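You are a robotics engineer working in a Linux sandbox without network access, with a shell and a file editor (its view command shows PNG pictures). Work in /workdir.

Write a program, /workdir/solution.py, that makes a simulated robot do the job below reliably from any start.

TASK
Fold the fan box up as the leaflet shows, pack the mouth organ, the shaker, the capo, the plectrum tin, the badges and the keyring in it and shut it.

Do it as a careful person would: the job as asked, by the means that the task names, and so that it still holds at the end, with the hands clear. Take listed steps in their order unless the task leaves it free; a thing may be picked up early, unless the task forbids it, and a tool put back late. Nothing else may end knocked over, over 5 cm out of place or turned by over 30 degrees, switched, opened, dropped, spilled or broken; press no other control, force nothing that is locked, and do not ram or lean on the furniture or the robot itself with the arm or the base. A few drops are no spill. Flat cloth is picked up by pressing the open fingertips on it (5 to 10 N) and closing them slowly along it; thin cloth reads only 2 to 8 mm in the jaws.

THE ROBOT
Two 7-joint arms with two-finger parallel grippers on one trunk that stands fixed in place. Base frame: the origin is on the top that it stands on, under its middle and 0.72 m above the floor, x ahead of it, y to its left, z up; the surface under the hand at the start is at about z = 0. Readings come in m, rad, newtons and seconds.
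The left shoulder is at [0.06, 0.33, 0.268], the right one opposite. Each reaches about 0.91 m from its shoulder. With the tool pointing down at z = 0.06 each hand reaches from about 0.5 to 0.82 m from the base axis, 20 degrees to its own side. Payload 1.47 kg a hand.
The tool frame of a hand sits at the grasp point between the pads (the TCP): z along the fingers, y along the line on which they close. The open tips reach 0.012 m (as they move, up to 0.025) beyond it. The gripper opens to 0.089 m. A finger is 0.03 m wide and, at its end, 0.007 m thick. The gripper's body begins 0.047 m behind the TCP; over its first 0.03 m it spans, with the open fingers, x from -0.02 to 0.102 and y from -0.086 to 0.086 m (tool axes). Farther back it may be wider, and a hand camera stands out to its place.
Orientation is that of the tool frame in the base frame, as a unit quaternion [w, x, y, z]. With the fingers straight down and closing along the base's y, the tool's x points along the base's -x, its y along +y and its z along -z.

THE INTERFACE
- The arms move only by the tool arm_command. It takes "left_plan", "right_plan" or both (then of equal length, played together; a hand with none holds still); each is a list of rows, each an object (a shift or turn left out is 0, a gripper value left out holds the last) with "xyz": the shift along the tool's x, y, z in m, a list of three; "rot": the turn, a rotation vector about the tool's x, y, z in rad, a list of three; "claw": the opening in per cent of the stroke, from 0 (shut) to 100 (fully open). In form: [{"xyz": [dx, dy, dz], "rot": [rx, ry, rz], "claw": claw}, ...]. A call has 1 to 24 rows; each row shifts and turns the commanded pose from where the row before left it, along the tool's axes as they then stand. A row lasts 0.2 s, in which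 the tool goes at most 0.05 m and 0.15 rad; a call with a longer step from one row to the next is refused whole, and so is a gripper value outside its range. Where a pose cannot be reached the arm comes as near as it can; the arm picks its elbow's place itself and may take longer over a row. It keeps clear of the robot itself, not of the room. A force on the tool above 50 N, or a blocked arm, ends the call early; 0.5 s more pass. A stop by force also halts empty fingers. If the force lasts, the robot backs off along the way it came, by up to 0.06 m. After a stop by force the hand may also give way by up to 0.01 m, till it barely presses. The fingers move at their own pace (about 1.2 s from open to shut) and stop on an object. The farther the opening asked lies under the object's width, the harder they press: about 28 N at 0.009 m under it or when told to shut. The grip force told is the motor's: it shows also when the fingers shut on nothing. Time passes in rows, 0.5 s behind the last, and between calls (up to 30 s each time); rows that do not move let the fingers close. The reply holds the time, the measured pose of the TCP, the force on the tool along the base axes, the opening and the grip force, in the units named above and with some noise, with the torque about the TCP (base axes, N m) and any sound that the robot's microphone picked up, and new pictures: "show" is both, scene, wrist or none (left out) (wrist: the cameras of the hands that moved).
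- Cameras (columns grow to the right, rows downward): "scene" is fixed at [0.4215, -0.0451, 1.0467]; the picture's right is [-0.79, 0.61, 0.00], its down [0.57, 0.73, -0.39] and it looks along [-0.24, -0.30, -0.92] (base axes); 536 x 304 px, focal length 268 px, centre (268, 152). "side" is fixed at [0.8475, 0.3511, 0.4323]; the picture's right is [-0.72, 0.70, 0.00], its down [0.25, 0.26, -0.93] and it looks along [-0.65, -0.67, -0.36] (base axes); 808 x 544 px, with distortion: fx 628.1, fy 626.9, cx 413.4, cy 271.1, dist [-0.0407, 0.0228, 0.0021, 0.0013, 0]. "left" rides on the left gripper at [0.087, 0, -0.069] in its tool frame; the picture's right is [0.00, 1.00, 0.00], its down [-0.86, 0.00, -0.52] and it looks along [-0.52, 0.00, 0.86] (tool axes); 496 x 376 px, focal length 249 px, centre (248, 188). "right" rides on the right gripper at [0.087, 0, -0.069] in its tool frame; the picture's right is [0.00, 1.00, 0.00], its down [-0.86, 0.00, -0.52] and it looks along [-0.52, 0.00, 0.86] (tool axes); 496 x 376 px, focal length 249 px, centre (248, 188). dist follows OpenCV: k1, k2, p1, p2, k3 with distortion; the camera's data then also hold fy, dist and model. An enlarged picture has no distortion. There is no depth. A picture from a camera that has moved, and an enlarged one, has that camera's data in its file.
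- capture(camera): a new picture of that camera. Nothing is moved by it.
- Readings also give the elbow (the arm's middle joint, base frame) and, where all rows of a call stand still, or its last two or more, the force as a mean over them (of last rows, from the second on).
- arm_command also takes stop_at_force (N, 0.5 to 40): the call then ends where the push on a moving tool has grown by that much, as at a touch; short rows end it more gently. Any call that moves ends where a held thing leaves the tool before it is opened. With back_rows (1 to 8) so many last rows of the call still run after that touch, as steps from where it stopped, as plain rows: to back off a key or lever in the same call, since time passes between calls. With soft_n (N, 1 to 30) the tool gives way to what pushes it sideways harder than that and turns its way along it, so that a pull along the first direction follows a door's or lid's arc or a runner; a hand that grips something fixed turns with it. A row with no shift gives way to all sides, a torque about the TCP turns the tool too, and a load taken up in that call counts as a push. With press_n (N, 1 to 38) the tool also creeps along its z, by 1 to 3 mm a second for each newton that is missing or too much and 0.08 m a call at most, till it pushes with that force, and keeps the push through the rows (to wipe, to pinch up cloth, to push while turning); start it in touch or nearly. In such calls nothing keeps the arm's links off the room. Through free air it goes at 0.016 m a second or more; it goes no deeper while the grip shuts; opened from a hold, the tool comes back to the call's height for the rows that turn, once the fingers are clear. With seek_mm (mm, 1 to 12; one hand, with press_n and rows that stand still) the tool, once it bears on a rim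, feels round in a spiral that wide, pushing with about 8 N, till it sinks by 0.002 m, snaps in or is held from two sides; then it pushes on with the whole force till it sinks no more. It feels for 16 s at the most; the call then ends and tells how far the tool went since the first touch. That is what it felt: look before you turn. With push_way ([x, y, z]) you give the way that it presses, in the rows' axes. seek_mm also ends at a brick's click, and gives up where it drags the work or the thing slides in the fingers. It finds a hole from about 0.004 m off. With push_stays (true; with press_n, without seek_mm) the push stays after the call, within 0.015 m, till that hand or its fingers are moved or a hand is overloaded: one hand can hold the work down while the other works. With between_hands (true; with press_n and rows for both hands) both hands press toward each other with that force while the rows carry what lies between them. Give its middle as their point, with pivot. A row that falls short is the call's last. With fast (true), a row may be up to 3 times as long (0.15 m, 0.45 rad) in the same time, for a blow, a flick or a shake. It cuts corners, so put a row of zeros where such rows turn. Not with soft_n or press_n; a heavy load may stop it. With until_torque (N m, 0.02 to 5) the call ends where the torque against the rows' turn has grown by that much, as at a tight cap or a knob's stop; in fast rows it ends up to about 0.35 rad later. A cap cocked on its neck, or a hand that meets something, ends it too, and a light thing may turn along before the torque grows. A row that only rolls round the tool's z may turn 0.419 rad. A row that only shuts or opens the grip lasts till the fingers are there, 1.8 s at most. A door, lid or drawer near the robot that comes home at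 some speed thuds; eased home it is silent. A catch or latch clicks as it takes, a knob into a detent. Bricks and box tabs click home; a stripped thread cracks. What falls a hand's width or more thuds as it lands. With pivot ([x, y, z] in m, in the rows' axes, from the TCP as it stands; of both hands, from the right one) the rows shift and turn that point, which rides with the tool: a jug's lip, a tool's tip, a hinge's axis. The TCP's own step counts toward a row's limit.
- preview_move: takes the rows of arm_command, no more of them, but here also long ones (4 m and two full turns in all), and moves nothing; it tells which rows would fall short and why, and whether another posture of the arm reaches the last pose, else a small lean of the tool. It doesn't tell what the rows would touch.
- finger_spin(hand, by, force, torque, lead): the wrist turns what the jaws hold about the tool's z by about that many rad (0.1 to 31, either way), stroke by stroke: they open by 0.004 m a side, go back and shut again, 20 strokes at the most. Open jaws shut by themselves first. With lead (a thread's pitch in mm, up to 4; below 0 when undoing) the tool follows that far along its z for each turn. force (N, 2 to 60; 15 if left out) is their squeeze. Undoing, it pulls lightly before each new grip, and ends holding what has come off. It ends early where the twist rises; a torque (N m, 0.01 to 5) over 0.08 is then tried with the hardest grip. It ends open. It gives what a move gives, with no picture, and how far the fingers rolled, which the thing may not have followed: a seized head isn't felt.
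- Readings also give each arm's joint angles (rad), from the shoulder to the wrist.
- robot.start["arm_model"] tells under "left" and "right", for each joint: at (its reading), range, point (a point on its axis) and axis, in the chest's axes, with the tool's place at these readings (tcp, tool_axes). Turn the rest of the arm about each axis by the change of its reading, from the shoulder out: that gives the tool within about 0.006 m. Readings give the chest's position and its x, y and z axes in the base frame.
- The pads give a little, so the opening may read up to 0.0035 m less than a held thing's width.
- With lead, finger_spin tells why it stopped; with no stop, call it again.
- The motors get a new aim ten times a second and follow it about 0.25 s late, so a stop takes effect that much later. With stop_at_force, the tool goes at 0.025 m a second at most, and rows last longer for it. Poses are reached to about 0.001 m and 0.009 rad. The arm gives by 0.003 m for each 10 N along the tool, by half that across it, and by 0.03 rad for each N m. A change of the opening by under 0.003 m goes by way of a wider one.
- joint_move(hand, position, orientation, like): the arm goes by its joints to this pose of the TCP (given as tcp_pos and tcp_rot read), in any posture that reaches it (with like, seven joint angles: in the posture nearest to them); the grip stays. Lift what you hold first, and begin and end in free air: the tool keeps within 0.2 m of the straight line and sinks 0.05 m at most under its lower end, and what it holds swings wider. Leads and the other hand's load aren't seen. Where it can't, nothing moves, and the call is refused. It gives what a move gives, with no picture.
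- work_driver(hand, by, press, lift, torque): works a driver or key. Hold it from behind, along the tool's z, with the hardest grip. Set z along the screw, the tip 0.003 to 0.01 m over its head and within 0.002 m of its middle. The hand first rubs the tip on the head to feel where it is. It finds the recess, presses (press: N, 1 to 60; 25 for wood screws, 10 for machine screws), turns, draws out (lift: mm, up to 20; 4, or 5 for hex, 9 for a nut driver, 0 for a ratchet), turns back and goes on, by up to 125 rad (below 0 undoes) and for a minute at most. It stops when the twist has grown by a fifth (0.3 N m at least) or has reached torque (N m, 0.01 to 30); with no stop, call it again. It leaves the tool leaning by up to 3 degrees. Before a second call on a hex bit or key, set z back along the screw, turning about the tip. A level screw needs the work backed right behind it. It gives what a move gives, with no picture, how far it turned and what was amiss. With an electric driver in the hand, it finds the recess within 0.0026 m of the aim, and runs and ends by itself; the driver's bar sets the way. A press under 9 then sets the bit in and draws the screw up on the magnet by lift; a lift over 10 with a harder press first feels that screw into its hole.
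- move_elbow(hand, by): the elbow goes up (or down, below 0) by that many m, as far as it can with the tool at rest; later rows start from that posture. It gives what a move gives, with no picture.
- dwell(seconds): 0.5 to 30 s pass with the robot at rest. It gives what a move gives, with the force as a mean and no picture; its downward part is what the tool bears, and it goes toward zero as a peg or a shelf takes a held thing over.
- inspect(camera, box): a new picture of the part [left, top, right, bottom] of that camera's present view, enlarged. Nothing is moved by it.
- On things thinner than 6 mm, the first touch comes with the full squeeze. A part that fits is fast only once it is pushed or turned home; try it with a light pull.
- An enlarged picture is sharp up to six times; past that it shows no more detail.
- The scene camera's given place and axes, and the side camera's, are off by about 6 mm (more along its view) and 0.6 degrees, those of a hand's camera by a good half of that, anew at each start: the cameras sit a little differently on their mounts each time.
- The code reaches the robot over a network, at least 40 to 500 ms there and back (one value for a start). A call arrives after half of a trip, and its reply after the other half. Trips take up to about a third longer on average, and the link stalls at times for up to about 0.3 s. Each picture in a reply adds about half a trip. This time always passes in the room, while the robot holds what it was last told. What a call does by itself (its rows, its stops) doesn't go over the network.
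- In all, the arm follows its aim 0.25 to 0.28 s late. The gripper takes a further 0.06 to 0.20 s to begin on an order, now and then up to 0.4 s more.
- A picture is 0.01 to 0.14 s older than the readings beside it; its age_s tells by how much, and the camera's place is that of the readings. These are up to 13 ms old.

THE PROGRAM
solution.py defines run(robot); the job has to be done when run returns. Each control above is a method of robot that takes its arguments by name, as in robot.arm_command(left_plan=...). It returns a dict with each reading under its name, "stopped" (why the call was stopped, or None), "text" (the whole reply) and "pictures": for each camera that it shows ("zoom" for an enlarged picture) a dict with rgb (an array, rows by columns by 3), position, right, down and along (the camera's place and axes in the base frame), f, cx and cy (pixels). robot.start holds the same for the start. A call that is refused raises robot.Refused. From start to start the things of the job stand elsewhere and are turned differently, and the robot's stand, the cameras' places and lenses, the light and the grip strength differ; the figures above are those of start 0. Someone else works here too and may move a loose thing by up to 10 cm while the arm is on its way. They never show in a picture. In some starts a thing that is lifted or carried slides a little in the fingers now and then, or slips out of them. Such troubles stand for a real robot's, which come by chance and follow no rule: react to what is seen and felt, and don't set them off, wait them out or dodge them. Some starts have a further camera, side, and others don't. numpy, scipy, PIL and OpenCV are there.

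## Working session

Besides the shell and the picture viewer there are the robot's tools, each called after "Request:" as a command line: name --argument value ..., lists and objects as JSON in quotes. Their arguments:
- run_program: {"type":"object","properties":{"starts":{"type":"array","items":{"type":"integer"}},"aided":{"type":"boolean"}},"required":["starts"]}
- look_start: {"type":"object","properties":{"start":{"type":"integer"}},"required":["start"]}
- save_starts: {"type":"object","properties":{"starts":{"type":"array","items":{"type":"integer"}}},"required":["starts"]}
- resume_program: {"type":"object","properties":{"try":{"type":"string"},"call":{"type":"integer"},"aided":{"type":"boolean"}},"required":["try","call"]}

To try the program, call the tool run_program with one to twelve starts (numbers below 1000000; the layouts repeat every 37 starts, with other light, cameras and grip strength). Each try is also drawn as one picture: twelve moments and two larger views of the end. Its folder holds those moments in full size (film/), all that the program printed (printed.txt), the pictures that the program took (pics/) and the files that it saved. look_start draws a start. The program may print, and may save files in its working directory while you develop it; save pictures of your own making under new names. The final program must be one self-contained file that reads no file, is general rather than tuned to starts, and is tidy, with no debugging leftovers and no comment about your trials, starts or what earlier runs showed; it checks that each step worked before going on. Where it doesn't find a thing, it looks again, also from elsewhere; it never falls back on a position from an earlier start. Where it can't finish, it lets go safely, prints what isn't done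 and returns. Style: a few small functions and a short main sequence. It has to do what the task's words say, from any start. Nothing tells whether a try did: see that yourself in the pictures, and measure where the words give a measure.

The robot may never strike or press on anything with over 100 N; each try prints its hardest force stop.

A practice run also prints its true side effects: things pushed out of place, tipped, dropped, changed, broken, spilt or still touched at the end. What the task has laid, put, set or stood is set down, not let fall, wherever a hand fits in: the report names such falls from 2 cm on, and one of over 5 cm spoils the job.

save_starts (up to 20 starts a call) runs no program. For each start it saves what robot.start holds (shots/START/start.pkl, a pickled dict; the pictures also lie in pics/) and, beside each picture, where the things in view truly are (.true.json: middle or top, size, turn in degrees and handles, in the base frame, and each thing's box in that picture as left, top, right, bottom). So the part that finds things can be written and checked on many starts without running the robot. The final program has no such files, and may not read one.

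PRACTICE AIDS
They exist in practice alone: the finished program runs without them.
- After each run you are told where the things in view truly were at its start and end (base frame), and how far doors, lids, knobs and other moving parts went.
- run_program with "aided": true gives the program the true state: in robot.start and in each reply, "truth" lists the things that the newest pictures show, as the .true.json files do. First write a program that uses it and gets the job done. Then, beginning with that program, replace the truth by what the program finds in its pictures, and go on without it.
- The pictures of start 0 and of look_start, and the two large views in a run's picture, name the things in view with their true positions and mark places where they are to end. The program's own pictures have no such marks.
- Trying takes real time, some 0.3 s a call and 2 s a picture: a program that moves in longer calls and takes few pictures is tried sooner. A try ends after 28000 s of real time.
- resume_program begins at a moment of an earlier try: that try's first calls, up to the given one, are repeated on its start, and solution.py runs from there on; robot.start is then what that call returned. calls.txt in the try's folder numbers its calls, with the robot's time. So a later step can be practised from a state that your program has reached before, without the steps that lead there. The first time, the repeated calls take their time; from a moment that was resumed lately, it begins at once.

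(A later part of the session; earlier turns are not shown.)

View /tmp/m.png

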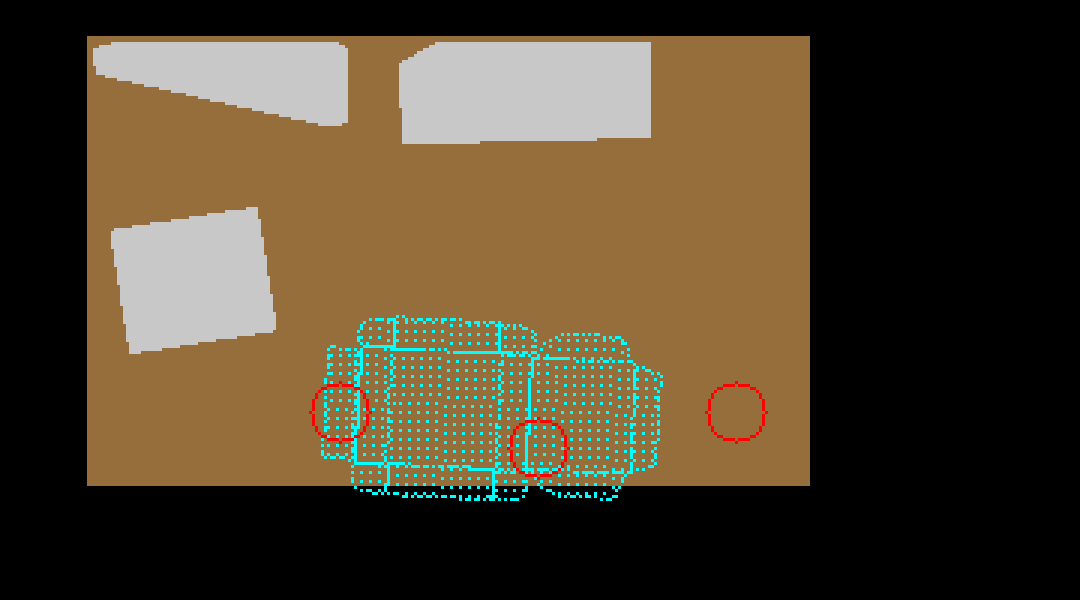

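```bash
cd /workdir && ls && wc -l dev/*.py && cat dev/core.py
```

```text
__pycache__
build.sh
dev
final.py
keep
last.sh
mk.sh
montage.py
pics
runs
shots
show.sh
solution.py
start0
tab.py
tab2.py
    53 dev/aid.py
   217 dev/bench.py
   118 dev/card.py
   428 dev/core.py
   125 dev/desk.py
    22 dev/e1.py
    32 dev/e10.py
    49 dev/e11.py
    21 dev/e12.py
     6 dev/e13.py
    14 dev/e14.py
    21 dev/e15.py
     7 dev/e16.py
    10 dev/e17.py
    20 dev/e18.py
    16 dev/e19.py
    26 dev/e2.py
    21 dev/e20.py
    19 dev/e21.py
    27 dev/e22.py
    12 dev/e23.py
    30 dev/e24.py
    14 dev/e25.py
     3 dev/e26.py
    29 dev/e3.py
    36 dev/e30.py
    27 dev/e4.py
    25 dev/e5.py
    20 dev/e6.py
    23 dev/e7.py
    12 dev/e8.py
    12 dev/e9.py
   268 dev/fold.py
   215 dev/lib0.py
    78 dev/main.py
    40 dev/mkresume.py
   110 dev/pack.py
    18 dev/peek.py
   149 dev/see.py
    56 dev/shut.py
    14 dev/t_feas.py
    13 dev/t_guard.py
    25 dev/t_look.py
    30 dev/t_map.py
    13 dev/t_map2.py
    10 dev/t_out.py
    13 dev/t_out2.py
     7 dev/t_p2.py
    23 dev/t_reach.py
    18 dev/t_rect.py
    35 dev/t_see.py
    39 dev/t_seq.py
    76 dev/trace.py
  2745 total
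"""Folds the fan box as its leaflet shows, packs the six gifts in it and shuts it.

The hand cameras fit a jointed model of the box to its edges before and after every step. One hand holds
the card down while the other folds, and the box is slid to where both arms have room for the next step.
"""
import re
from collections import namedtuple
from contextlib import contextmanager, suppress
from functools import partial

import cv2
import numpy as np
from scipy.optimize import least_squares
from scipy.spatial.distance import cdist
from scipy.spatial.transform import Rotation

HANDS = ('left', 'right')
X, Y, Z = np.eye(3)
OPEN = 0.0888
Pose = namedtuple('Pose', 'p R o')


class Trouble(Exception):
    """A step that could not be done."""


# ---------------------------------------------------------------- geometry

def unit(v):
    return np.asarray(v, float) / np.linalg.norm(v)


def turn(axis, degrees):
    return Rotation.from_rotvec(unit(axis) * np.radians(degrees)).as_matrix()


def rotvec(R):
    return Rotation.from_matrix(R).as_rotvec()


def sin(degrees):
    return np.sin(np.radians(degrees))


def cos(degrees):
    return np.cos(np.radians(degrees))


def down(camera_side, lean_to=X, lean=0):
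    """Fingers down, the hand camera on the given side, the hand leaning toward lean_to."""
    R = np.column_stack([unit(camera_side), np.cross(-Z, unit(camera_side)), -Z])
    return turn(np.cross(Z, lean_to), lean) @ R


def tip(o):
    """How far the fingertips reach beyond the TCP at opening o."""
    return np.sqrt(0.055 ** 2 - (o / 2 - 0.009) ** 2) - 0.02974


def tips_at(point, R, o=0.0, pad=None):
    """The pose with the lowest fingertip corner at the point's height. The middle between the
    tips lies over the point or, with pad, the gripping edge of the finger on that side."""
    side = 0 if pad is None else np.sign(R[:, 1] @ pad)
    p = point - R @ [0, side * o / 2, tip(o)]
    p[2] = point[2] - (R[2, 2] * tip(o) - abs(R[2, 0]) * 0.014 - abs(R[2, 1]) * (o / 2 + 0.006))
    return Pose(p, R, o)


def tilt(pose):
    return 1 + pose.R[2, 2]


def moved(pose, by):
    return pose._replace(p=pose.p + by)


def lifted(pose, z=0.15):
    """The pose drawn back along the fingers to a height at which the hand travels."""
    return pose._replace(p=pose.p + pose.R[:, 2] * max(0, z - pose.p[2]) / pose.R[2, 2])


class Frame:
    """A place and a turn on the desk."""

    def __init__(self, x, y, yaw):
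        self.c, self.yaw, self.R = np.array([x, y, 0.0]), yaw, turn(Z, yaw)

    def point(self, p):
        return np.asarray(p) @ self.R.T + self.c

    def local(self, p):
        return (np.asarray(p) - self.c) @ self.R

    def pose(self, pose):
        return Pose(self.point(pose.p), self.R @ pose.R, pose.o)

    def toward(self, goal, count):
        """Frames on the way from this one to the goal, both included."""
        turned = (goal.yaw - self.yaw + 180) % 360 - 180
        return [Frame(*(self.c + (goal.c - self.c) * t)[:2], self.yaw + turned * t) for t in np.linspace(0, 1, count)]


# ---------------------------------------------------------------- arm model

class ArmModel:
    """Kinematics of one arm and balls that enclose it, for many postures at once."""

    def __init__(self, start, hand):
        model, chest = start['arm_model'][hand], np.array(start['chest position'])
        self.q0, (self.low, self.high) = np.array(model['at']), np.array(model['range']).T
        self.points, self.axes = np.array(model['point']) + chest, np.array([unit(a) for a in model['axis']])
        self.tcp, self.R0 = np.array(model['tcp']) + chest, np.array(model['tool_axes']).T
        self.cross = np.array([np.cross(a, np.eye(3)).T for a in self.axes])
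        self.foot = self.points[0] * [1, 1, 0]

    def forward(self, q):
        R, t = np.tile(np.eye(3), (len(q), 1, 1)), np.zeros((len(q), 3))
        points, axes = [], []
        for point, axis, K, a in zip(self.points, self.axes, self.cross, (q - self.q0).T[:, :, None, None]):
            points.append(R @ point + t)
            axes.append(R @ axis)
            R = R @ (np.eye(3) + np.sin(a) * K + (1 - np.cos(a)) * (K @ K))
            t = points[-1] - R @ point
        return R @ self.tcp + t, R @ self.R0, np.stack(points, 1), np.stack(axes, 1)

    def natural(self, p, R):
        """Elbow-up postures near the given poses, from which to solve."""
        wrist = p - 0.2 * R[:, :, 2] - self.foot
        q = np.tile([0, 0.2, 0, 2.0, 0, 0.9, 0], (len(p), 1))
        q[:, 0] = np.sign(self.axes[0, 2]) * np.arctan2(wrist[:, 1], wrist[:, 0])
        _, now, _, axes = self.forward(q)
        d = now.transpose(0, 2, 1) @ R
        q[:, 6] = np.arctan2(d[:, 1, 0] - d[:, 0, 1], d[:, 0, 0] + d[:, 1, 1]) * np.sign(axes[0, 6] @ now[0, :, 2])
        return np.clip(q, self.low, self.high)

    def solve(self, p, R, q, rounds):
        """Postures for the poses, and how much room each has to its limits (below 0: not reached)."""
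        for _ in range(rounds):
            x, now, points, axes = self.forward(q)
            d = R @ now.transpose(0, 2, 1)
            w = (d - d.transpose(0, 2, 1))[:, [2, 0, 1], [1, 2, 0]]
            twice_sin = np.linalg.norm(w, axis=1) + 1e-12
            error = np.hstack([p - x, 0.3 * w * (np.arctan2(twice_sin, np.trace(d, 0, 1, 2) - 1) / twice_sin)[:, None]])
            size = np.linalg.norm(error, axis=1, keepdims=True)
            J = np.concatenate([np.cross(axes, x[:, None] - points), 0.3 * axes], 2)
            JJ = J.transpose(0, 2, 1) @ J
            step = J @ np.linalg.solve(JJ + 1e-4 * np.eye(6), (error * np.minimum(1, 0.15 / (size + 1e-9)))[..., None])
            q = np.clip(q + step[..., 0], self.low, self.high)
        to_limit = np.minimum(q - self.low, self.high - q).min(1)
        room = np.minimum(0.2 * (to_limit - 0.04), np.sqrt(np.linalg.eigvalsh(JJ)[:, 0].clip(0)) - 0.025)
        return q, np.where(size[:, 0] < 0.001, room, -0.02 - size[:, 0])

    def balls(self, q, o):
        """Centres and radii; those of the hand come first."""
        x, R, points, _ = self.forward(q)
        local = np.tile(HAND[:, :3], (len(q), 1, 1))
        local[:, :4, 1] += np.outer(o, [0.5, -0.5, 0.37, -0.37])
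        shoulder, elbow, wrist = points[:, 1], points[:, 3], points[:, 5]
        arm = [wrist + (elbow - wrist) * t for t in (0, 0.25, 0.5, 0.75, 1)]
        arm += [elbow + (shoulder - elbow) * t for t in (0.33, 0.67)]
        centres = np.concatenate([x[:, None] + local @ R.transpose(0, 2, 1), np.stack(arm, 1)], 1)
        return centres, np.r_[HAND[:, 3], 0.07, 0.065, 0.06, 0.07, 0.085, 0.08, 0.08]

    def column(self, shoulder):
        return np.array([[*self.foot[:2], z, r] for z, r in ((0.02, 0.065), (0.08, 0.06), (0.14, 0.06), (0.2, 0.07), (0.27, shoulder))])


HAND = np.array([[0, 0.005, 0, 0.018], [0, -0.005, 0, 0.018], [0, 0.03, -0.05, 0.025], [0, -0.03, -0.05, 0.025],
                 [0, 0.022, -0.08, 0.035], [0, -0.022, -0.08, 0.035], [0.087, 0, -0.069, 0.026], [-0.045, 0, -0.1, 0.026],
                 [0, 0, -0.125, 0.048], [0, 0, -0.17, 0.047], [0, 0, -0.215, 0.048], [0, 0, -0.26, 0.052]])
MAST = np.array([[0, 0, 0.03, 0.06], [0, 0, 0.08, 0.055], [0.05, 0, 0.11, 0.035]]
                + [[0.03 - 0.2 * (z - 0.12), 0, z, 0.028] for z in np.arange(0.15, 0.8, 0.04)])


def gap(centres, radii, others, other_radii):
    """The least distance between the others and each set of balls (the last axis but one of centres)."""
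    d = (cdist(centres.reshape(-1, 3), others.reshape(-1, 3)) - other_radii).min(1)
    return (d.reshape(centres.shape[:-1]) - radii).min(-1)


Plan = namedtuple('Plan', 'hand index q room')
DETOURS = np.array(sorted(([a, b, 0, c, 0, 0, 0] for a in (0, -0.3, 0.3, -0.7, 0.7) for b in (0, -0.3, -0.7) for c in (0, -0.4, 0.4)),
                          key=np.linalg.norm))


class Planner:
    """Chooses among ways of doing a move the one that leaves the arms most room."""
    ENOUGH = 0.035

    def __init__(self, start):
        self.arms = {hand: ArmModel(start, hand) for hand in HANDS}
        self.things = np.zeros((0, 4))

    def clearance(self, hand, q, o):
        """How far the arm in these postures stays from the robot's fixed parts and from things; also its balls."""
        arm, n = self.arms[hand], len(HAND) + 1
        fixed, own = np.vstack([MAST, self.arms[other_hand(hand)].column(0.12), self.things]), arm.column(0.095)
        centres, radii = arm.balls(q, o)
        return np.minimum(gap(centres, radii, fixed[:, :3], fixed[:, 3]), gap(centres[:, :n], radii[:n], own[:, :3], own[:, 3])), centres, radii

    def rate(self, hand, paths):
        """For equally long lists of poses: first postures, room, and the balls along each."""
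        arm, count = self.arms[hand], len(paths[0])
        p, R, o = (np.array(v) for v in zip(*(pose for path in paths for pose in path)))
        first, _ = arm.solve(p[::count], R[::count], arm.natural(p[::count], R[::count]), 12)
        q, room = arm.solve(p, R, np.repeat(first, count, 0), 10)
        clear, centres, radii = self.clearance(hand, q, o)
        return first, np.minimum(room, clear).reshape(-1, count).min(1), centres.reshape(len(paths), count, -1, 3), radii

    def alone(self, paths, costs=0.0, hands=HANDS):
        best = []
        for hand in hands:
            q, room, _, _ = self.rate(hand, paths)
            score = np.minimum(room, self.ENOUGH) + 0.02 * room - costs
            best.append((score.max(), Plan(hand, score.argmax(), q[score.argmax()], room[score.argmax()])))
        return max(best, key=lambda b: b[0])[1]

    def together(self, work, hold, costs=0.0, shared=1):
        """The best working path for one hand with a holding path for the other; costs[work, hold].
        The holding hand is in the last shared poses of its path during the work. Stretched arms give way
        under load, so a long reach counts as little room."""
        best, costs = [], costs + np.zeros((len(work), len(hold)))
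        for hand in HANDS:
            (qw, room_w, balls_w, radii), (qh, room_h, balls_h, _) = self.rate(hand, work), self.rate(other_hand(hand), hold)
            reach_w, reach_h = (np.linalg.norm(balls[:, -1, 0, :2] - self.arms[h].foot[:2], axis=1)
                                for balls, h in ((balls_w, hand), (balls_h, other_hand(hand))))
            room = np.minimum.outer(np.minimum(room_w, 0.32 - reach_w / 2), np.minimum(room_h, 0.32 - reach_h / 2))
            for i in np.flatnonzero(room.max(1) > 0):
                j = (room[i] > 0) & (costs[i] < 1)
                between = gap(balls_h[j, -shared:], radii, balls_w[i], np.tile(radii, balls_w.shape[1]))
                room[i, j] = np.minimum(room[i, j], between.min(1))
            room[costs >= 1] = -1
            score = np.minimum(room, self.ENOUGH) + 0.02 * room - costs
            i, j = np.unravel_index(score.argmax(), score.shape)
            best.append((score[i, j], Plan(hand, i, qw[i], room[i, j]), Plan(other_hand(hand), j, qh[j], room[i, j])))
        return max(best, key=lambda b: b[0])[1:]


def other_hand(hand):
    return HANDS[hand == 'left']


# ---------------------------------------------------------------- moving

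class Arms:
    """Moves the hands through poses in the base frame and keeps the newest readings."""

    def __init__(self, robot):
        self.robot, self.reading, self.planner = robot, robot.start, Planner(robot.start)
        self.aim = {hand: self.pose(hand) for hand in HANDS}
        self.height, self.parked, self.heard = 0.15, set(), []

    def call(self, control, **arguments):
        try:
            reply = getattr(self.robot, control)(**arguments)
        except self.robot.Refused as refusal:
            raise Trouble('%s was refused (%s)' % (control, refusal))
        if 'left_tcp_pos' in reply:
            self.reading = reply
        self.heard += re.findall(r'\w+', ' '.join(re.findall(r'heard: (.*)', reply['text'])))
        return reply

    def pose(self, hand):
        w, x, y, z = self.reading[hand + '_tcp_rot']
        return Pose(np.array(self.reading[hand + '_tcp_pos']), Rotation.from_quat([x, y, z, w]).as_matrix(),
                    self.reading[hand + '_opening'])

    def force(self, hand):
        return np.array(self.reading.get(hand + '_mean force', self.reading[hand + '_wrist_force']))

    def joints(self, hand):
        return np.array(self.reading[hand + '_joint angles'])

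    def balls(self, hand):
        centres, radii = self.planner.arms[hand].balls(self.joints(hand)[None], [self.pose(hand).o])
        return np.c_[centres[0], radii]

    def to_shoulder(self, hand):
        return unit((self.planner.arms[hand].foot - self.aim[hand].p) * [1, 1, 0])

    def rows(self, hand, poses, step, rest):
        rows, ends, now = [], [], self.aim[hand]
        for pose in poses:
            w = rotvec(now.R.T @ pose.R)
            n = max(1, int(np.ceil(max(np.linalg.norm(pose.p - now.p) / step, np.linalg.norm(w) / 0.13) - 1e-6)))
            part, shift = Rotation.from_rotvec(w / n).as_matrix(), (pose.p - now.p) / n
            for _ in range(n):
                rows.append({'xyz': (now.R.T @ shift).tolist(), 'rot': (w / n).tolist()})
                if pose.o is not None and pose.o != now.o:
                    rows[-1]['claw'] = float(np.clip(100 * pose.o / OPEN, 0, 100))
                now = Pose(now.p + shift, now.R @ part, now.o if pose.o is None else pose.o)
                ends.append(now)
        return rows + [{'xyz': [0, 0, 0]}] * rest, ends + [now] * rest

    def move(self, hand, poses, step=0.03, rest=0, carrying=False, **options):
        """Goes through the poses; returns why it stopped early, if it did."""
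        self.parked.discard(hand)
        rows, ends = self.rows(hand, [poses] if isinstance(poses, Pose) else poses, step, rest)
        while rows:
            reply = self.call('arm_command', **{hand + '_plan': rows[:24]}, **options)
            self.aim[hand], why = ends[:24][-1], reply['stopped']
            if not why and 'short by' not in reply['text']:
                rows, ends = rows[24:], ends[24:]
                continue
            self.aim[hand] = self.pose(hand)._replace(o=None)
            if carrying or 'left the tool' not in (why or ''):
                return why or 'fell short'
            row = re.search(r'row (\d+)', why)
            rows, ends = self.rows(hand, ends[int(row.group(1)) - 1 if row else len(ends[:24]) - 1:], step, 0)

    def go(self, hand, poses, **options):
        """A move that has to reach its end."""
        why = self.move(hand, poses, **options)
        if why:
            raise Trouble('the %s hand was stopped (%s)' % (hand, why))

    def shift(self, hand, by, **options):
        self.go(hand, moved(self.aim[hand], by), **options)

    def lower(self, hand, pose):
        """Comes down to the pose, feeling for anything that may be in the way."""
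        self.go(hand, lifted(pose, self.height - 0.04))
        self.go(hand, pose, stop_at_force=8)

    def settle(self, hand, pose):
        """Goes to a pose in free air and takes up the small error with which it is reached."""
        self.go(hand, pose, rest=3)
        self.aim[hand] = self.pose(hand)._replace(o=self.aim[hand].o)

    def follow(self, hand, poses, along):
        """Goes from pose to pose and makes up for how far the arm gives in the direction along."""
        lag = 0.0
        for pose in poses:
            self.go(hand, moved(pose, lag * along), step=0.01, rest=2)
            lag = np.clip(lag + along @ (pose.p - self.pose(hand).p), -0.012, 0.012)
            if np.linalg.norm(self.force(hand)) > 28:
                raise Trouble('the card jams under the %s hand' % hand)

    def press(self, hand, pose, push):
        """Sets the fingertips down at the pose and leaves them pushing with the force push."""
        self.settle(hand, lifted(pose, pose.p[2] + 0.008))
        idle, give = self.force(hand), pose.R @ np.diag([0.0002, 0.0002, 0.0003]) @ pose.R.T
        self.go(hand, [pose, moved(pose, give @ push - self.to_shoulder(hand) * push[2] * 0.0001)], step=0.0025, rest=2)
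        for _ in range(10):
            missing = push + self.force(hand) - idle
            if np.linalg.norm(missing) < 2.5 - 0.08 * push[2]:
                return
            self.shift(hand, np.clip(give @ missing, -0.005, 0.005), step=0.0025, rest=2)
        raise Trouble('the %s hand finds no hold on the card' % hand)

    def grip(self, hand, o):
        self.call('arm_command', **{hand + '_plan': [{'claw': float(np.clip(100 * o / OPEN, 0, 100))}]})
        self.aim[hand] = self.aim[hand]._replace(o=o)
        return self.reading[hand + '_opening']

    def shut(self, hand):
        if self.grip(hand, 0) > 0.002:
            raise Trouble('the %s hand has caught the card' % hand)

    @contextmanager
    def pinching(self, hand, release):
        """Holds the card between the fingers and lets go again, come what may."""
        try:
            if self.grip(hand, 0) < 0.0012:
                raise Trouble('the %s hand missed the card' % hand)
            yield
        finally:
            self.grip(hand, release)

    def rise(self, hand):
        """Lets go and draws the hand back along its fingers, or else straight up, to the height of travel."""
        if self.reading[hand + '_finger_force'] > 5 and self.pose(hand).o > 0.002:
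            self.grip(hand, self.pose(hand).o + 0.012)
        if self.aim[hand].p[2] < self.height - 0.012 and self.move(hand, lifted(self.aim[hand], self.height), step=0.04):
            self.move(hand, moved(self.aim[hand], max(0, self.height - self.aim[hand].p[2]) * Z))

    def route(self, hand, q):
        """Postures through which the arm gets to q, above the box and clear of the other arm; none if there is no way."""
        arm, now, other = self.planner.arms[hand], self.joints(hand), self.balls(other_hand(hand))
        vias = np.clip((now + q) / 2 + DETOURS, arm.low, arm.high)
        ways = np.vstack([np.linspace(now, vias, 12), np.linspace(vias, q, 12)]).reshape(-1, 7)
        clear, centres, radii = self.planner.clearance(hand, ways, np.full(len(ways), self.pose(hand).o))
        over_box = (centres[..., 2] - radii)[:, :len(HAND)].min(1) - self.height + 0.07
        gaps = np.array([gap(centres, radii, other[:, :3], other[:, 3]), clear + 0.01, over_box]).reshape(3, -1, len(vias))
        needed = np.minimum(gaps[:, [0, -1], :1].min(1) - 0.003, 0.015)
        for k in np.flatnonzero((gaps.min(1) > needed).all(0)):
            return [vias[k], q] if k else [q]
        return []

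    def swing(self, hand, pose, q):
        """By the joints, through free air, to the pose in the posture q."""
        route = self.route(hand, q)
        if not route:
            raise Trouble('the %s arm finds no way' % hand)
        self.parked.discard(hand)
        for like in route:
            p, R = pose[:2] if like is q else (v[0] for v in self.planner.arms[hand].forward(like[None])[:2])
            x, y, z, w = Rotation.from_matrix(R).as_quat().tolist()
            why = self.call('joint_move', hand=hand, position=p.tolist(), orientation=[w, x, y, z], like=like.tolist())['stopped']
            self.aim[hand] = self.pose(hand)._replace(o=None) if why else Pose(p, R, self.aim[hand].o)
            if why:
                raise Trouble('the %s hand was stopped (%s)' % (hand, why))

    def park(self, hand):
        if hand not in self.parked:
            side = 1 if hand == 'left' else -1
            arm, p = self.planner.arms[hand], np.array([[0.33, side * 0.48, 0.36]])
            R = down(turn(Z, side * 27) @ X)[None]
            like, _ = arm.solve(p, R, arm.natural(p, R), 14)
            self.rise(hand)
            like[0, 6] = self.joints(hand)[6].clip(-2.8, 2.8)
            self.swing(hand, Pose(p[0], arm.forward(like)[1][0], None), like[0])
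            self.parked.add(hand)

    def travel(self, hand, pose, q, other_holds=False):
        """Brings the hand to a pose in free air, in a posture like q and with the pose's opening."""
        (q,), _ = self.planner.arms[hand].solve(pose.p[None], pose.R[None], q[None], 4)
        other = self.balls(other_hand(hand))
        self.rise(hand)
        taken = gap(*self.planner.arms[hand].balls(q[None], [OPEN]), other[:, :3], other[:, 3]) < 0.015
        if not other_holds and (taken or not self.route(hand, q)):
            self.park(other_hand(hand))
        self.swing(hand, pose, q)
        if pose.o is not None and pose.o != self.aim[hand].o:
            self.grip(hand, pose.o)

    def over(self, plan, pose, other_holds=False):
        self.travel(plan.hand, lifted(pose, self.height), plan.q, other_holds)
```

```bash
cd /workdir && cat dev/card.py dev/see.py
```

```text
# ---------------------------------------------------------------- the box

CARD = 0.003
Panel = namedtuple('Panel', 'parent hinge out corners')


def blank():
    """The panels of the flat box; x runs to its right and y from the floor to the lid."""
    def panel(parent, corners):
        corners = np.c_[np.array(corners), np.zeros(len(corners))]
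        out = unit(np.cross(Z, corners[-1] - corners[0]))
        return Panel(parent, (corners[0] + corners[-1]) / 2, out * np.sign(out @ (corners[1] - corners[0])), corners)

    def strip(parent, near, far, half, far_half=None):
        return panel(parent, [(half, near), (far_half or half, far), (-(far_half or half), far), (-half, near)])
    panels = {'floor': strip(None, -0.0915, 0.0915, 0.0965), 'front wall': strip('floor', -0.0915, -0.1425, 0.0965),
              'rim': strip('front wall', -0.1425, -0.149, 0.092), 'inner wall': strip('rim', -0.149, -0.197, 0.092),
              'back wall': strip('floor', 0.0915, 0.1425, 0.0965), 'lid': strip('back wall', 0.1425, 0.3156, 0.0925),
              'flap': strip('lid', 0.3156, 0.358, 0.087, 0.076)}
    side = np.array([(0.0965, -0.088), (0.1475, -0.088), (0.1475, 0.088), (0.0965, 0.088)])
    ear = np.array([(0.145, 0.088), (0.145, 0.126), (0.1355, 0.1465), (0.0995, 0.1465), (0.0995, 0.088)])
    wing = np.array([(0.0925, 0.1495), (0.113, 0.16), (0.124, 0.175), (0.135, 0.196), (0.135, 0.292), (0.0925, 0.3085)])
    for name, sx in (('right', 1), ('left', -1)):
        panels[name + ' side'] = panel('floor', side * (sx, 1))
        panels[name + ' front ear'] = panel(name + ' side', ear * (sx, -1))
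        panels[name + ' back ear'] = panel(name + ' side', ear * (sx, 1))
        panels[name + ' wing'] = panel('lid', wing * (sx, 1))
    return panels


def borders(corners):
    """The two ends and the outward normal of each edge of a convex panel."""
    ends = np.roll(corners, -1, 0)
    normals = np.array([unit(np.cross(Z, d)) for d in ends - corners])
    return corners, ends, normals * np.sign(np.sum(normals * (corners - corners.mean(0)), 1))[:, None]


def edge_marks(spacing=0.008):
    """Points along the edges of all flat panels, the outward normals there, and their panels' numbers."""
    marks = [(a + (b - a) * t, normal, k) for k, edges in enumerate(BORDERS) for a, b, normal in zip(*edges)
             for count in [int(np.linalg.norm(b - a) / spacing)] for t in (np.arange(count) + 0.5) / max(count, 1)]
    return [np.array(column) for column in zip(*marks)]


def face_marks(spacing=0.015):
    """Points all over the flat panels, and their panels' numbers."""
    points = grid(np.arange(-0.141, 0.15, spacing), np.arange(-0.19, 0.36, spacing)).reshape(-1, 3)
    panel, index = np.nonzero([on_panel(points, k) for k in range(len(PANELS))])
    return points[index], panel


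def on_panel(points, k):
    corners, _, normals = BORDERS[k]
    return (points @ normals.T < np.sum(corners * normals, 1)).all(-1)


def hangs_on(name, others):
    return name is not None and (name in others or hangs_on(PANELS[name].parent, others))


def grid(xs, ys, z=0.0):
    return np.stack(np.broadcast_arrays(xs[:, None], ys[None], z), -1)


PANELS = blank()
NAMES = list(PANELS)
BORDERS = [borders(panel.corners) for panel in PANELS.values()]
EDGES, NORMALS, EDGE_PANEL = edge_marks()
ON_CREASE = np.any([on_panel(EDGES + 0.001 * NORMALS, k) for k in range(len(PANELS))], 0)
FACES, FACE_PANEL = face_marks()
LOCKED = {'front wall': 90, 'rim': 85, 'inner wall': 95, 'right side': 90, 'left side': 90, 'right front ear': 90, 'left front ear': 90}


class Box(Frame):
    """Where the box stands, and by how many degrees each panel is folded."""

    def __init__(self, x, y, yaw, angles=None):
        super().__init__(x, y, yaw)
        self.angles = angles or dict.fromkeys(NAMES, 0.0)
        creases = Rotation.from_rotvec([np.cross(p.out, Z) * np.radians(self.angles[n]) for n, p in PANELS.items()])
        placed = {None: (self.R, self.c + Z * CARD / 2)}
        for (name, panel), crease in zip(PANELS.items(), creases.as_matrix()):
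            R, t = placed[panel.parent]
            placed[name] = R @ crease, t + R @ (panel.hinge - crease @ panel.hinge)
        self.turns, self.shifts = (np.array(v) for v in zip(*(placed[name] for name in NAMES)))

    def __getitem__(self, name):
        return self.angles[name]

    def rolled(self):
        """Whether the front wall stands, as it does only with the inner wall rolled over the ears."""
        return self['front wall'] > 82

    def at(self, frame):
        return Box(*frame.c[:2], frame.yaw, self.angles)

    def folded(self, angles):
        return Box(*self.c[:2], self.yaw, {**self.angles, **angles})

    def placed(self, points, panels):
        """Where points of the flat blank have come to."""
        return np.einsum('nij,nj->ni', self.turns[panels], points) + self.shifts[panels]

    def points(self):
        return np.vstack([self.placed(FACES, FACE_PANEL), self.placed(EDGES, EDGE_PANEL)])

    def face_hit(self, eye, rays):
        """The number of the panel whose face each ray meets first; -1 for a cut edge or no card."""
        first, depth = np.full(len(rays), -1), np.full(len(rays), np.inf)
        for k, (R, t) in enumerate(zip(self.turns, self.shifts)):
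            start, along = (eye - t) @ R, rays @ R
            for side, result in ((1, k), (-1, -1)):
                s = (side * np.sign(start[2]) * CARD / 2 - start[2]) / (along[:, 2] + 1e-12)
                hit = on_panel(start + s[:, None] * along, k) & (s > 0) & (s < depth)
                first[hit], depth[hit] = result, s[hit]
        return first


# ---------------------------------------------------------------- seeing the box

CELL = 0.005
DESK = grid(np.arange(-0.25, 0.75, CELL), np.arange(-0.9, 0.9, CELL))
Lens = namedtuple('Lens', 'mount cast')


class View:
    """A hand camera's picture. Colours are logarithms, so that their differences hold in shadow."""

    def __init__(self, picture, lens, balls):
        self.picture, self.lens = picture, lens
        self.f, self.centre = picture['f'], np.array([picture['cx'], picture['cy']]) - 0.5
        self.colour = np.log(picture['rgb'].astype(np.float32) + 4)
        self.teal = np.clip(self.colour[..., 1] - self.colour[..., 0], -0.15, 0.45) / 0.6
        height, width = self.teal.shape
        rays = self.rays(grid(np.arange(0, height, 4), np.arange(0, width, 4))[..., 1::-1])
        offsets = balls[:, :3] - self.camera()[0]
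        tangent = np.sum(offsets ** 2, 1) - balls[:, 3] ** 2
        hidden = (rays @ offsets[tangent > 0].T > np.sqrt(tangent[tangent > 0])).any(-1)
        hidden[-5:] = True
        self.clear = cv2.resize((~hidden).astype(np.float32), (width, height))

    def camera(self):
        """Its place and axes, corrected by the shift and the turn found for its mount."""
        axes = np.array([self.picture[name] for name in ('right', 'down', 'along')])
        return self.picture['position'] + self.lens.mount[:3] @ axes, Rotation.from_rotvec(self.lens.mount[3:]).as_matrix() @ axes

    def project(self, points):
        eye, axes = self.camera()
        local = (points - eye) @ axes.T
        return self.centre + self.f * local[..., :2] / np.maximum(local[..., 2:], 1e-3)

    def rays(self, pixels):
        rays = np.concatenate([(pixels - self.centre) / self.f, np.ones_like(pixels[..., :1])], -1) @ self.camera()[1]
        return rays / np.linalg.norm(rays, axis=-1, keepdims=True)

    def sees(self, pixels):
        return sample(self.clear, pixels) > 0.99


def sample(image, pixels):
    """The image at rows of pixels; zero outside it."""
    return cv2.remap(image, np.clip(pixels, -9, 9999).astype(np.float32), None, cv2.INTER_LINEAR)


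def seen_edges(view, box, reach):
    """The edge marks at which the view ought to show teal ending, and where within reach pixels it does.
    Gives the marks, their panels, their pixels and normals in the picture, the offsets and the contrasts."""
    eye, _ = view.camera()
    facing = np.sign(np.sum((eye - box.shifts) * box.turns[:, :, 2], 1))
    marks = EDGES + np.outer(facing[EDGE_PANEL], Z) * CARD / 2
    pixels, along, out = (view.project(box.placed(marks + d, EDGE_PANEL)) for d in (0, 0.001 * np.cross(Z, NORMALS), 0.001 * NORMALS))
    normals = (along - pixels)[:, ::-1] * (1, -1)
    normals *= (np.sign(np.sum(normals * (out - pixels), 1)) / (np.linalg.norm(normals, axis=1) + 1e-9))[:, None]
    inside, outside = box.face_hit(eye, view.rays(np.vstack([pixels - 1.5 * normals, pixels + (1 + 3 * ON_CREASE[:, None]) * normals]))).reshape(2, -1)
    steps = np.arange(-reach - 1, reach + 1.1, 0.5)
    lines = pixels[:, None] + steps[:, None] * normals[:, None]
    use = (inside == EDGE_PANEL) & (outside < 0) & view.sees(lines).all(1)
    profile = sample(view.teal, lines)[use]
    drop = profile[:, :-4] - profile[:, 4:]
    best = (drop * (1 - 0.3 * abs(steps[2:-2]) / reach)).argmax(1)
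    near = (abs(np.arange(drop.shape[1]) - best[:, None]) <= 2) * drop.clip(0) ** 2 + 1e-9
    return marks[use], EDGE_PANEL[use], pixels[use], normals[use], near @ steps[2:-2] / near.sum(1), drop.max(1)


def support(views, box):
    """How well the pictures bear out the edges and the faces of this box."""
    score = 0.0
    for view in views:
        *_, offsets, contrasts = seen_edges(view, box, 3)
        score += np.sum(np.clip(contrasts / 0.4, 0, 1) * (1 - (offsets / 4) ** 2) - 0.4)
        pixels = grid(np.arange(5, view.teal.shape[1], 10), np.arange(5, view.teal.shape[0], 10)).reshape(1, -1, 3)[..., :2]
        covered = (box.face_hit(view.camera()[0], view.rays(pixels[0])) >= 0) & view.sees(pixels)[0]
        score += 0.5 * np.sum(np.sign(sample(view.teal, pixels)[0, covered] - 0.25))
    return score


def agreement(views, box, reach=3):
    """The share of the box's edges that the views show where they belong."""
    contrasts = np.concatenate([seen_edges(view, box, reach)[-1] for view in views])
    return (np.sum(contrasts > 0.2) + 5) / (len(contrasts) + 10)


def fit(views, box, creases=(), mounts=(), reaches=(8, 4, 2, 2), without=()):
    """Adjusts the box's place, the named creases and the given camera mounts to the edges in the views."""
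    first = np.r_[box.c[:2], box.yaw, [box[name] for name in creases], np.ravel(mounts)]
    spread = np.r_[0.01, 0.01, 3, [8] * len(creases), ([0.002] * 3 + [0.003] * 3) * len(mounts)]

    def unpack(change):
        values = first + change * spread
        for mount, value in zip(mounts, values[3 + len(creases):].reshape(-1, 6)):
            mount[:] = value
        return Box(*values[:3], {**box.angles, **{name: max(angle, -90 if 'ear' in name else -2) for name, angle in zip(creases, values[3:])}})

    def errors(change, found):
        now = unpack(change)
        return np.concatenate([change] + [
            (np.sum((view.project(now.placed(marks, panels)) - pixels) * normals, 1) - offsets)[(contrasts > 0.2) & trusted[panels]]
            for view, (marks, panels, pixels, normals, offsets, contrasts) in zip(views, found)])
    change, trusted = np.zeros(len(first)), np.array([not hangs_on(name, without) for name in NAMES])
    for reach in reaches:
        found = [seen_edges(view, unpack(change), reach) for view in views]
        change = least_squares(errors, change, args=(found,), loss='cauchy', f_scale=reach / 3, max_nfev=8).x
    return unpack(change)


def search(views, box, reach, turns):
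    """The place within reach, and the turn, at which the box covers teal and its outline borders on something else."""
    local, best = box.at(Frame(0, 0, 0)), []
    shifts = grid(*[np.linspace(-reach, reach, 21)] * 2).reshape(-1, 1, 3)
    faces, ring = local.placed(FACES, FACE_PANEL)[::2], local.placed(EDGES + 0.012 * NORMALS, EDGE_PANEL)[::2]
    open_ring = [ring[box.face_hit(view.camera()[0], box.point(ring) - view.camera()[0]) < 0] for view in views]
    for yaw in box.yaw + np.asarray(turns):
        frame, score = Frame(*box.c[:2], yaw), 0
        for view, around in zip(views, open_ring):
            for points, weight in ((faces, 1), (around, -1)):
                pixels = view.project(frame.point(points) + shifts)
                score = score + weight * np.sum(view.sees(pixels) * (sample(view.teal, pixels) - 0.25), 1)
        best.append((score.max(), Frame(*(box.c + shifts[score.argmax(), 0])[:2], yaw)))
    return box.at(max(best, key=lambda b: b[0])[1])


def find_box(views, box):
    """The box, folded as given, wherever the views show most teal."""
    teal = sum(view.sees(pixels) & (sample(view.teal, pixels) > 0.3) for view in views for pixels in [view.project(DESK)])
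    i, j = np.unravel_index(cv2.blur((teal > 0).astype(np.float32), (50, 50)).argmax(), teal.shape)
    box = search(views, box.at(Frame(*DESK[i, j, :2], 0)), 0.16, range(0, 360, 8))
    return fit(views, search(views, box, 0.02, range(-6, 7, 2)), reaches=(12, 6, 3))


def find_folds(views, box, choices):
    """From each list of choices the folds that fit the views best; then all are adjusted together."""
    box = fit(views, box, reaches=(16, 8, 4), without=[name for options in choices for name in options[0]])
    for options in choices:
        likely = sorted((box.folded(option) for option in [{}] + options), key=partial(support, views))[-3:]
        box = max((fit(views, one, list(options[0]), reaches=(8, 4, 2)) for one in likely), key=partial(support, views))
    fixed = LOCKED if box.rolled() else {}
    return fit(views, box.folded(fixed), [name for name in NAMES if abs(box[name]) > 3 and name not in fixed], reaches=(4, 2, 2))


def angles(name, first, last, step=6):
    return [{name: angle} for angle in range(first, last + 1, step)]


def crossed(some, others):
    return [{**one, **other} for one in some for other in others]
```

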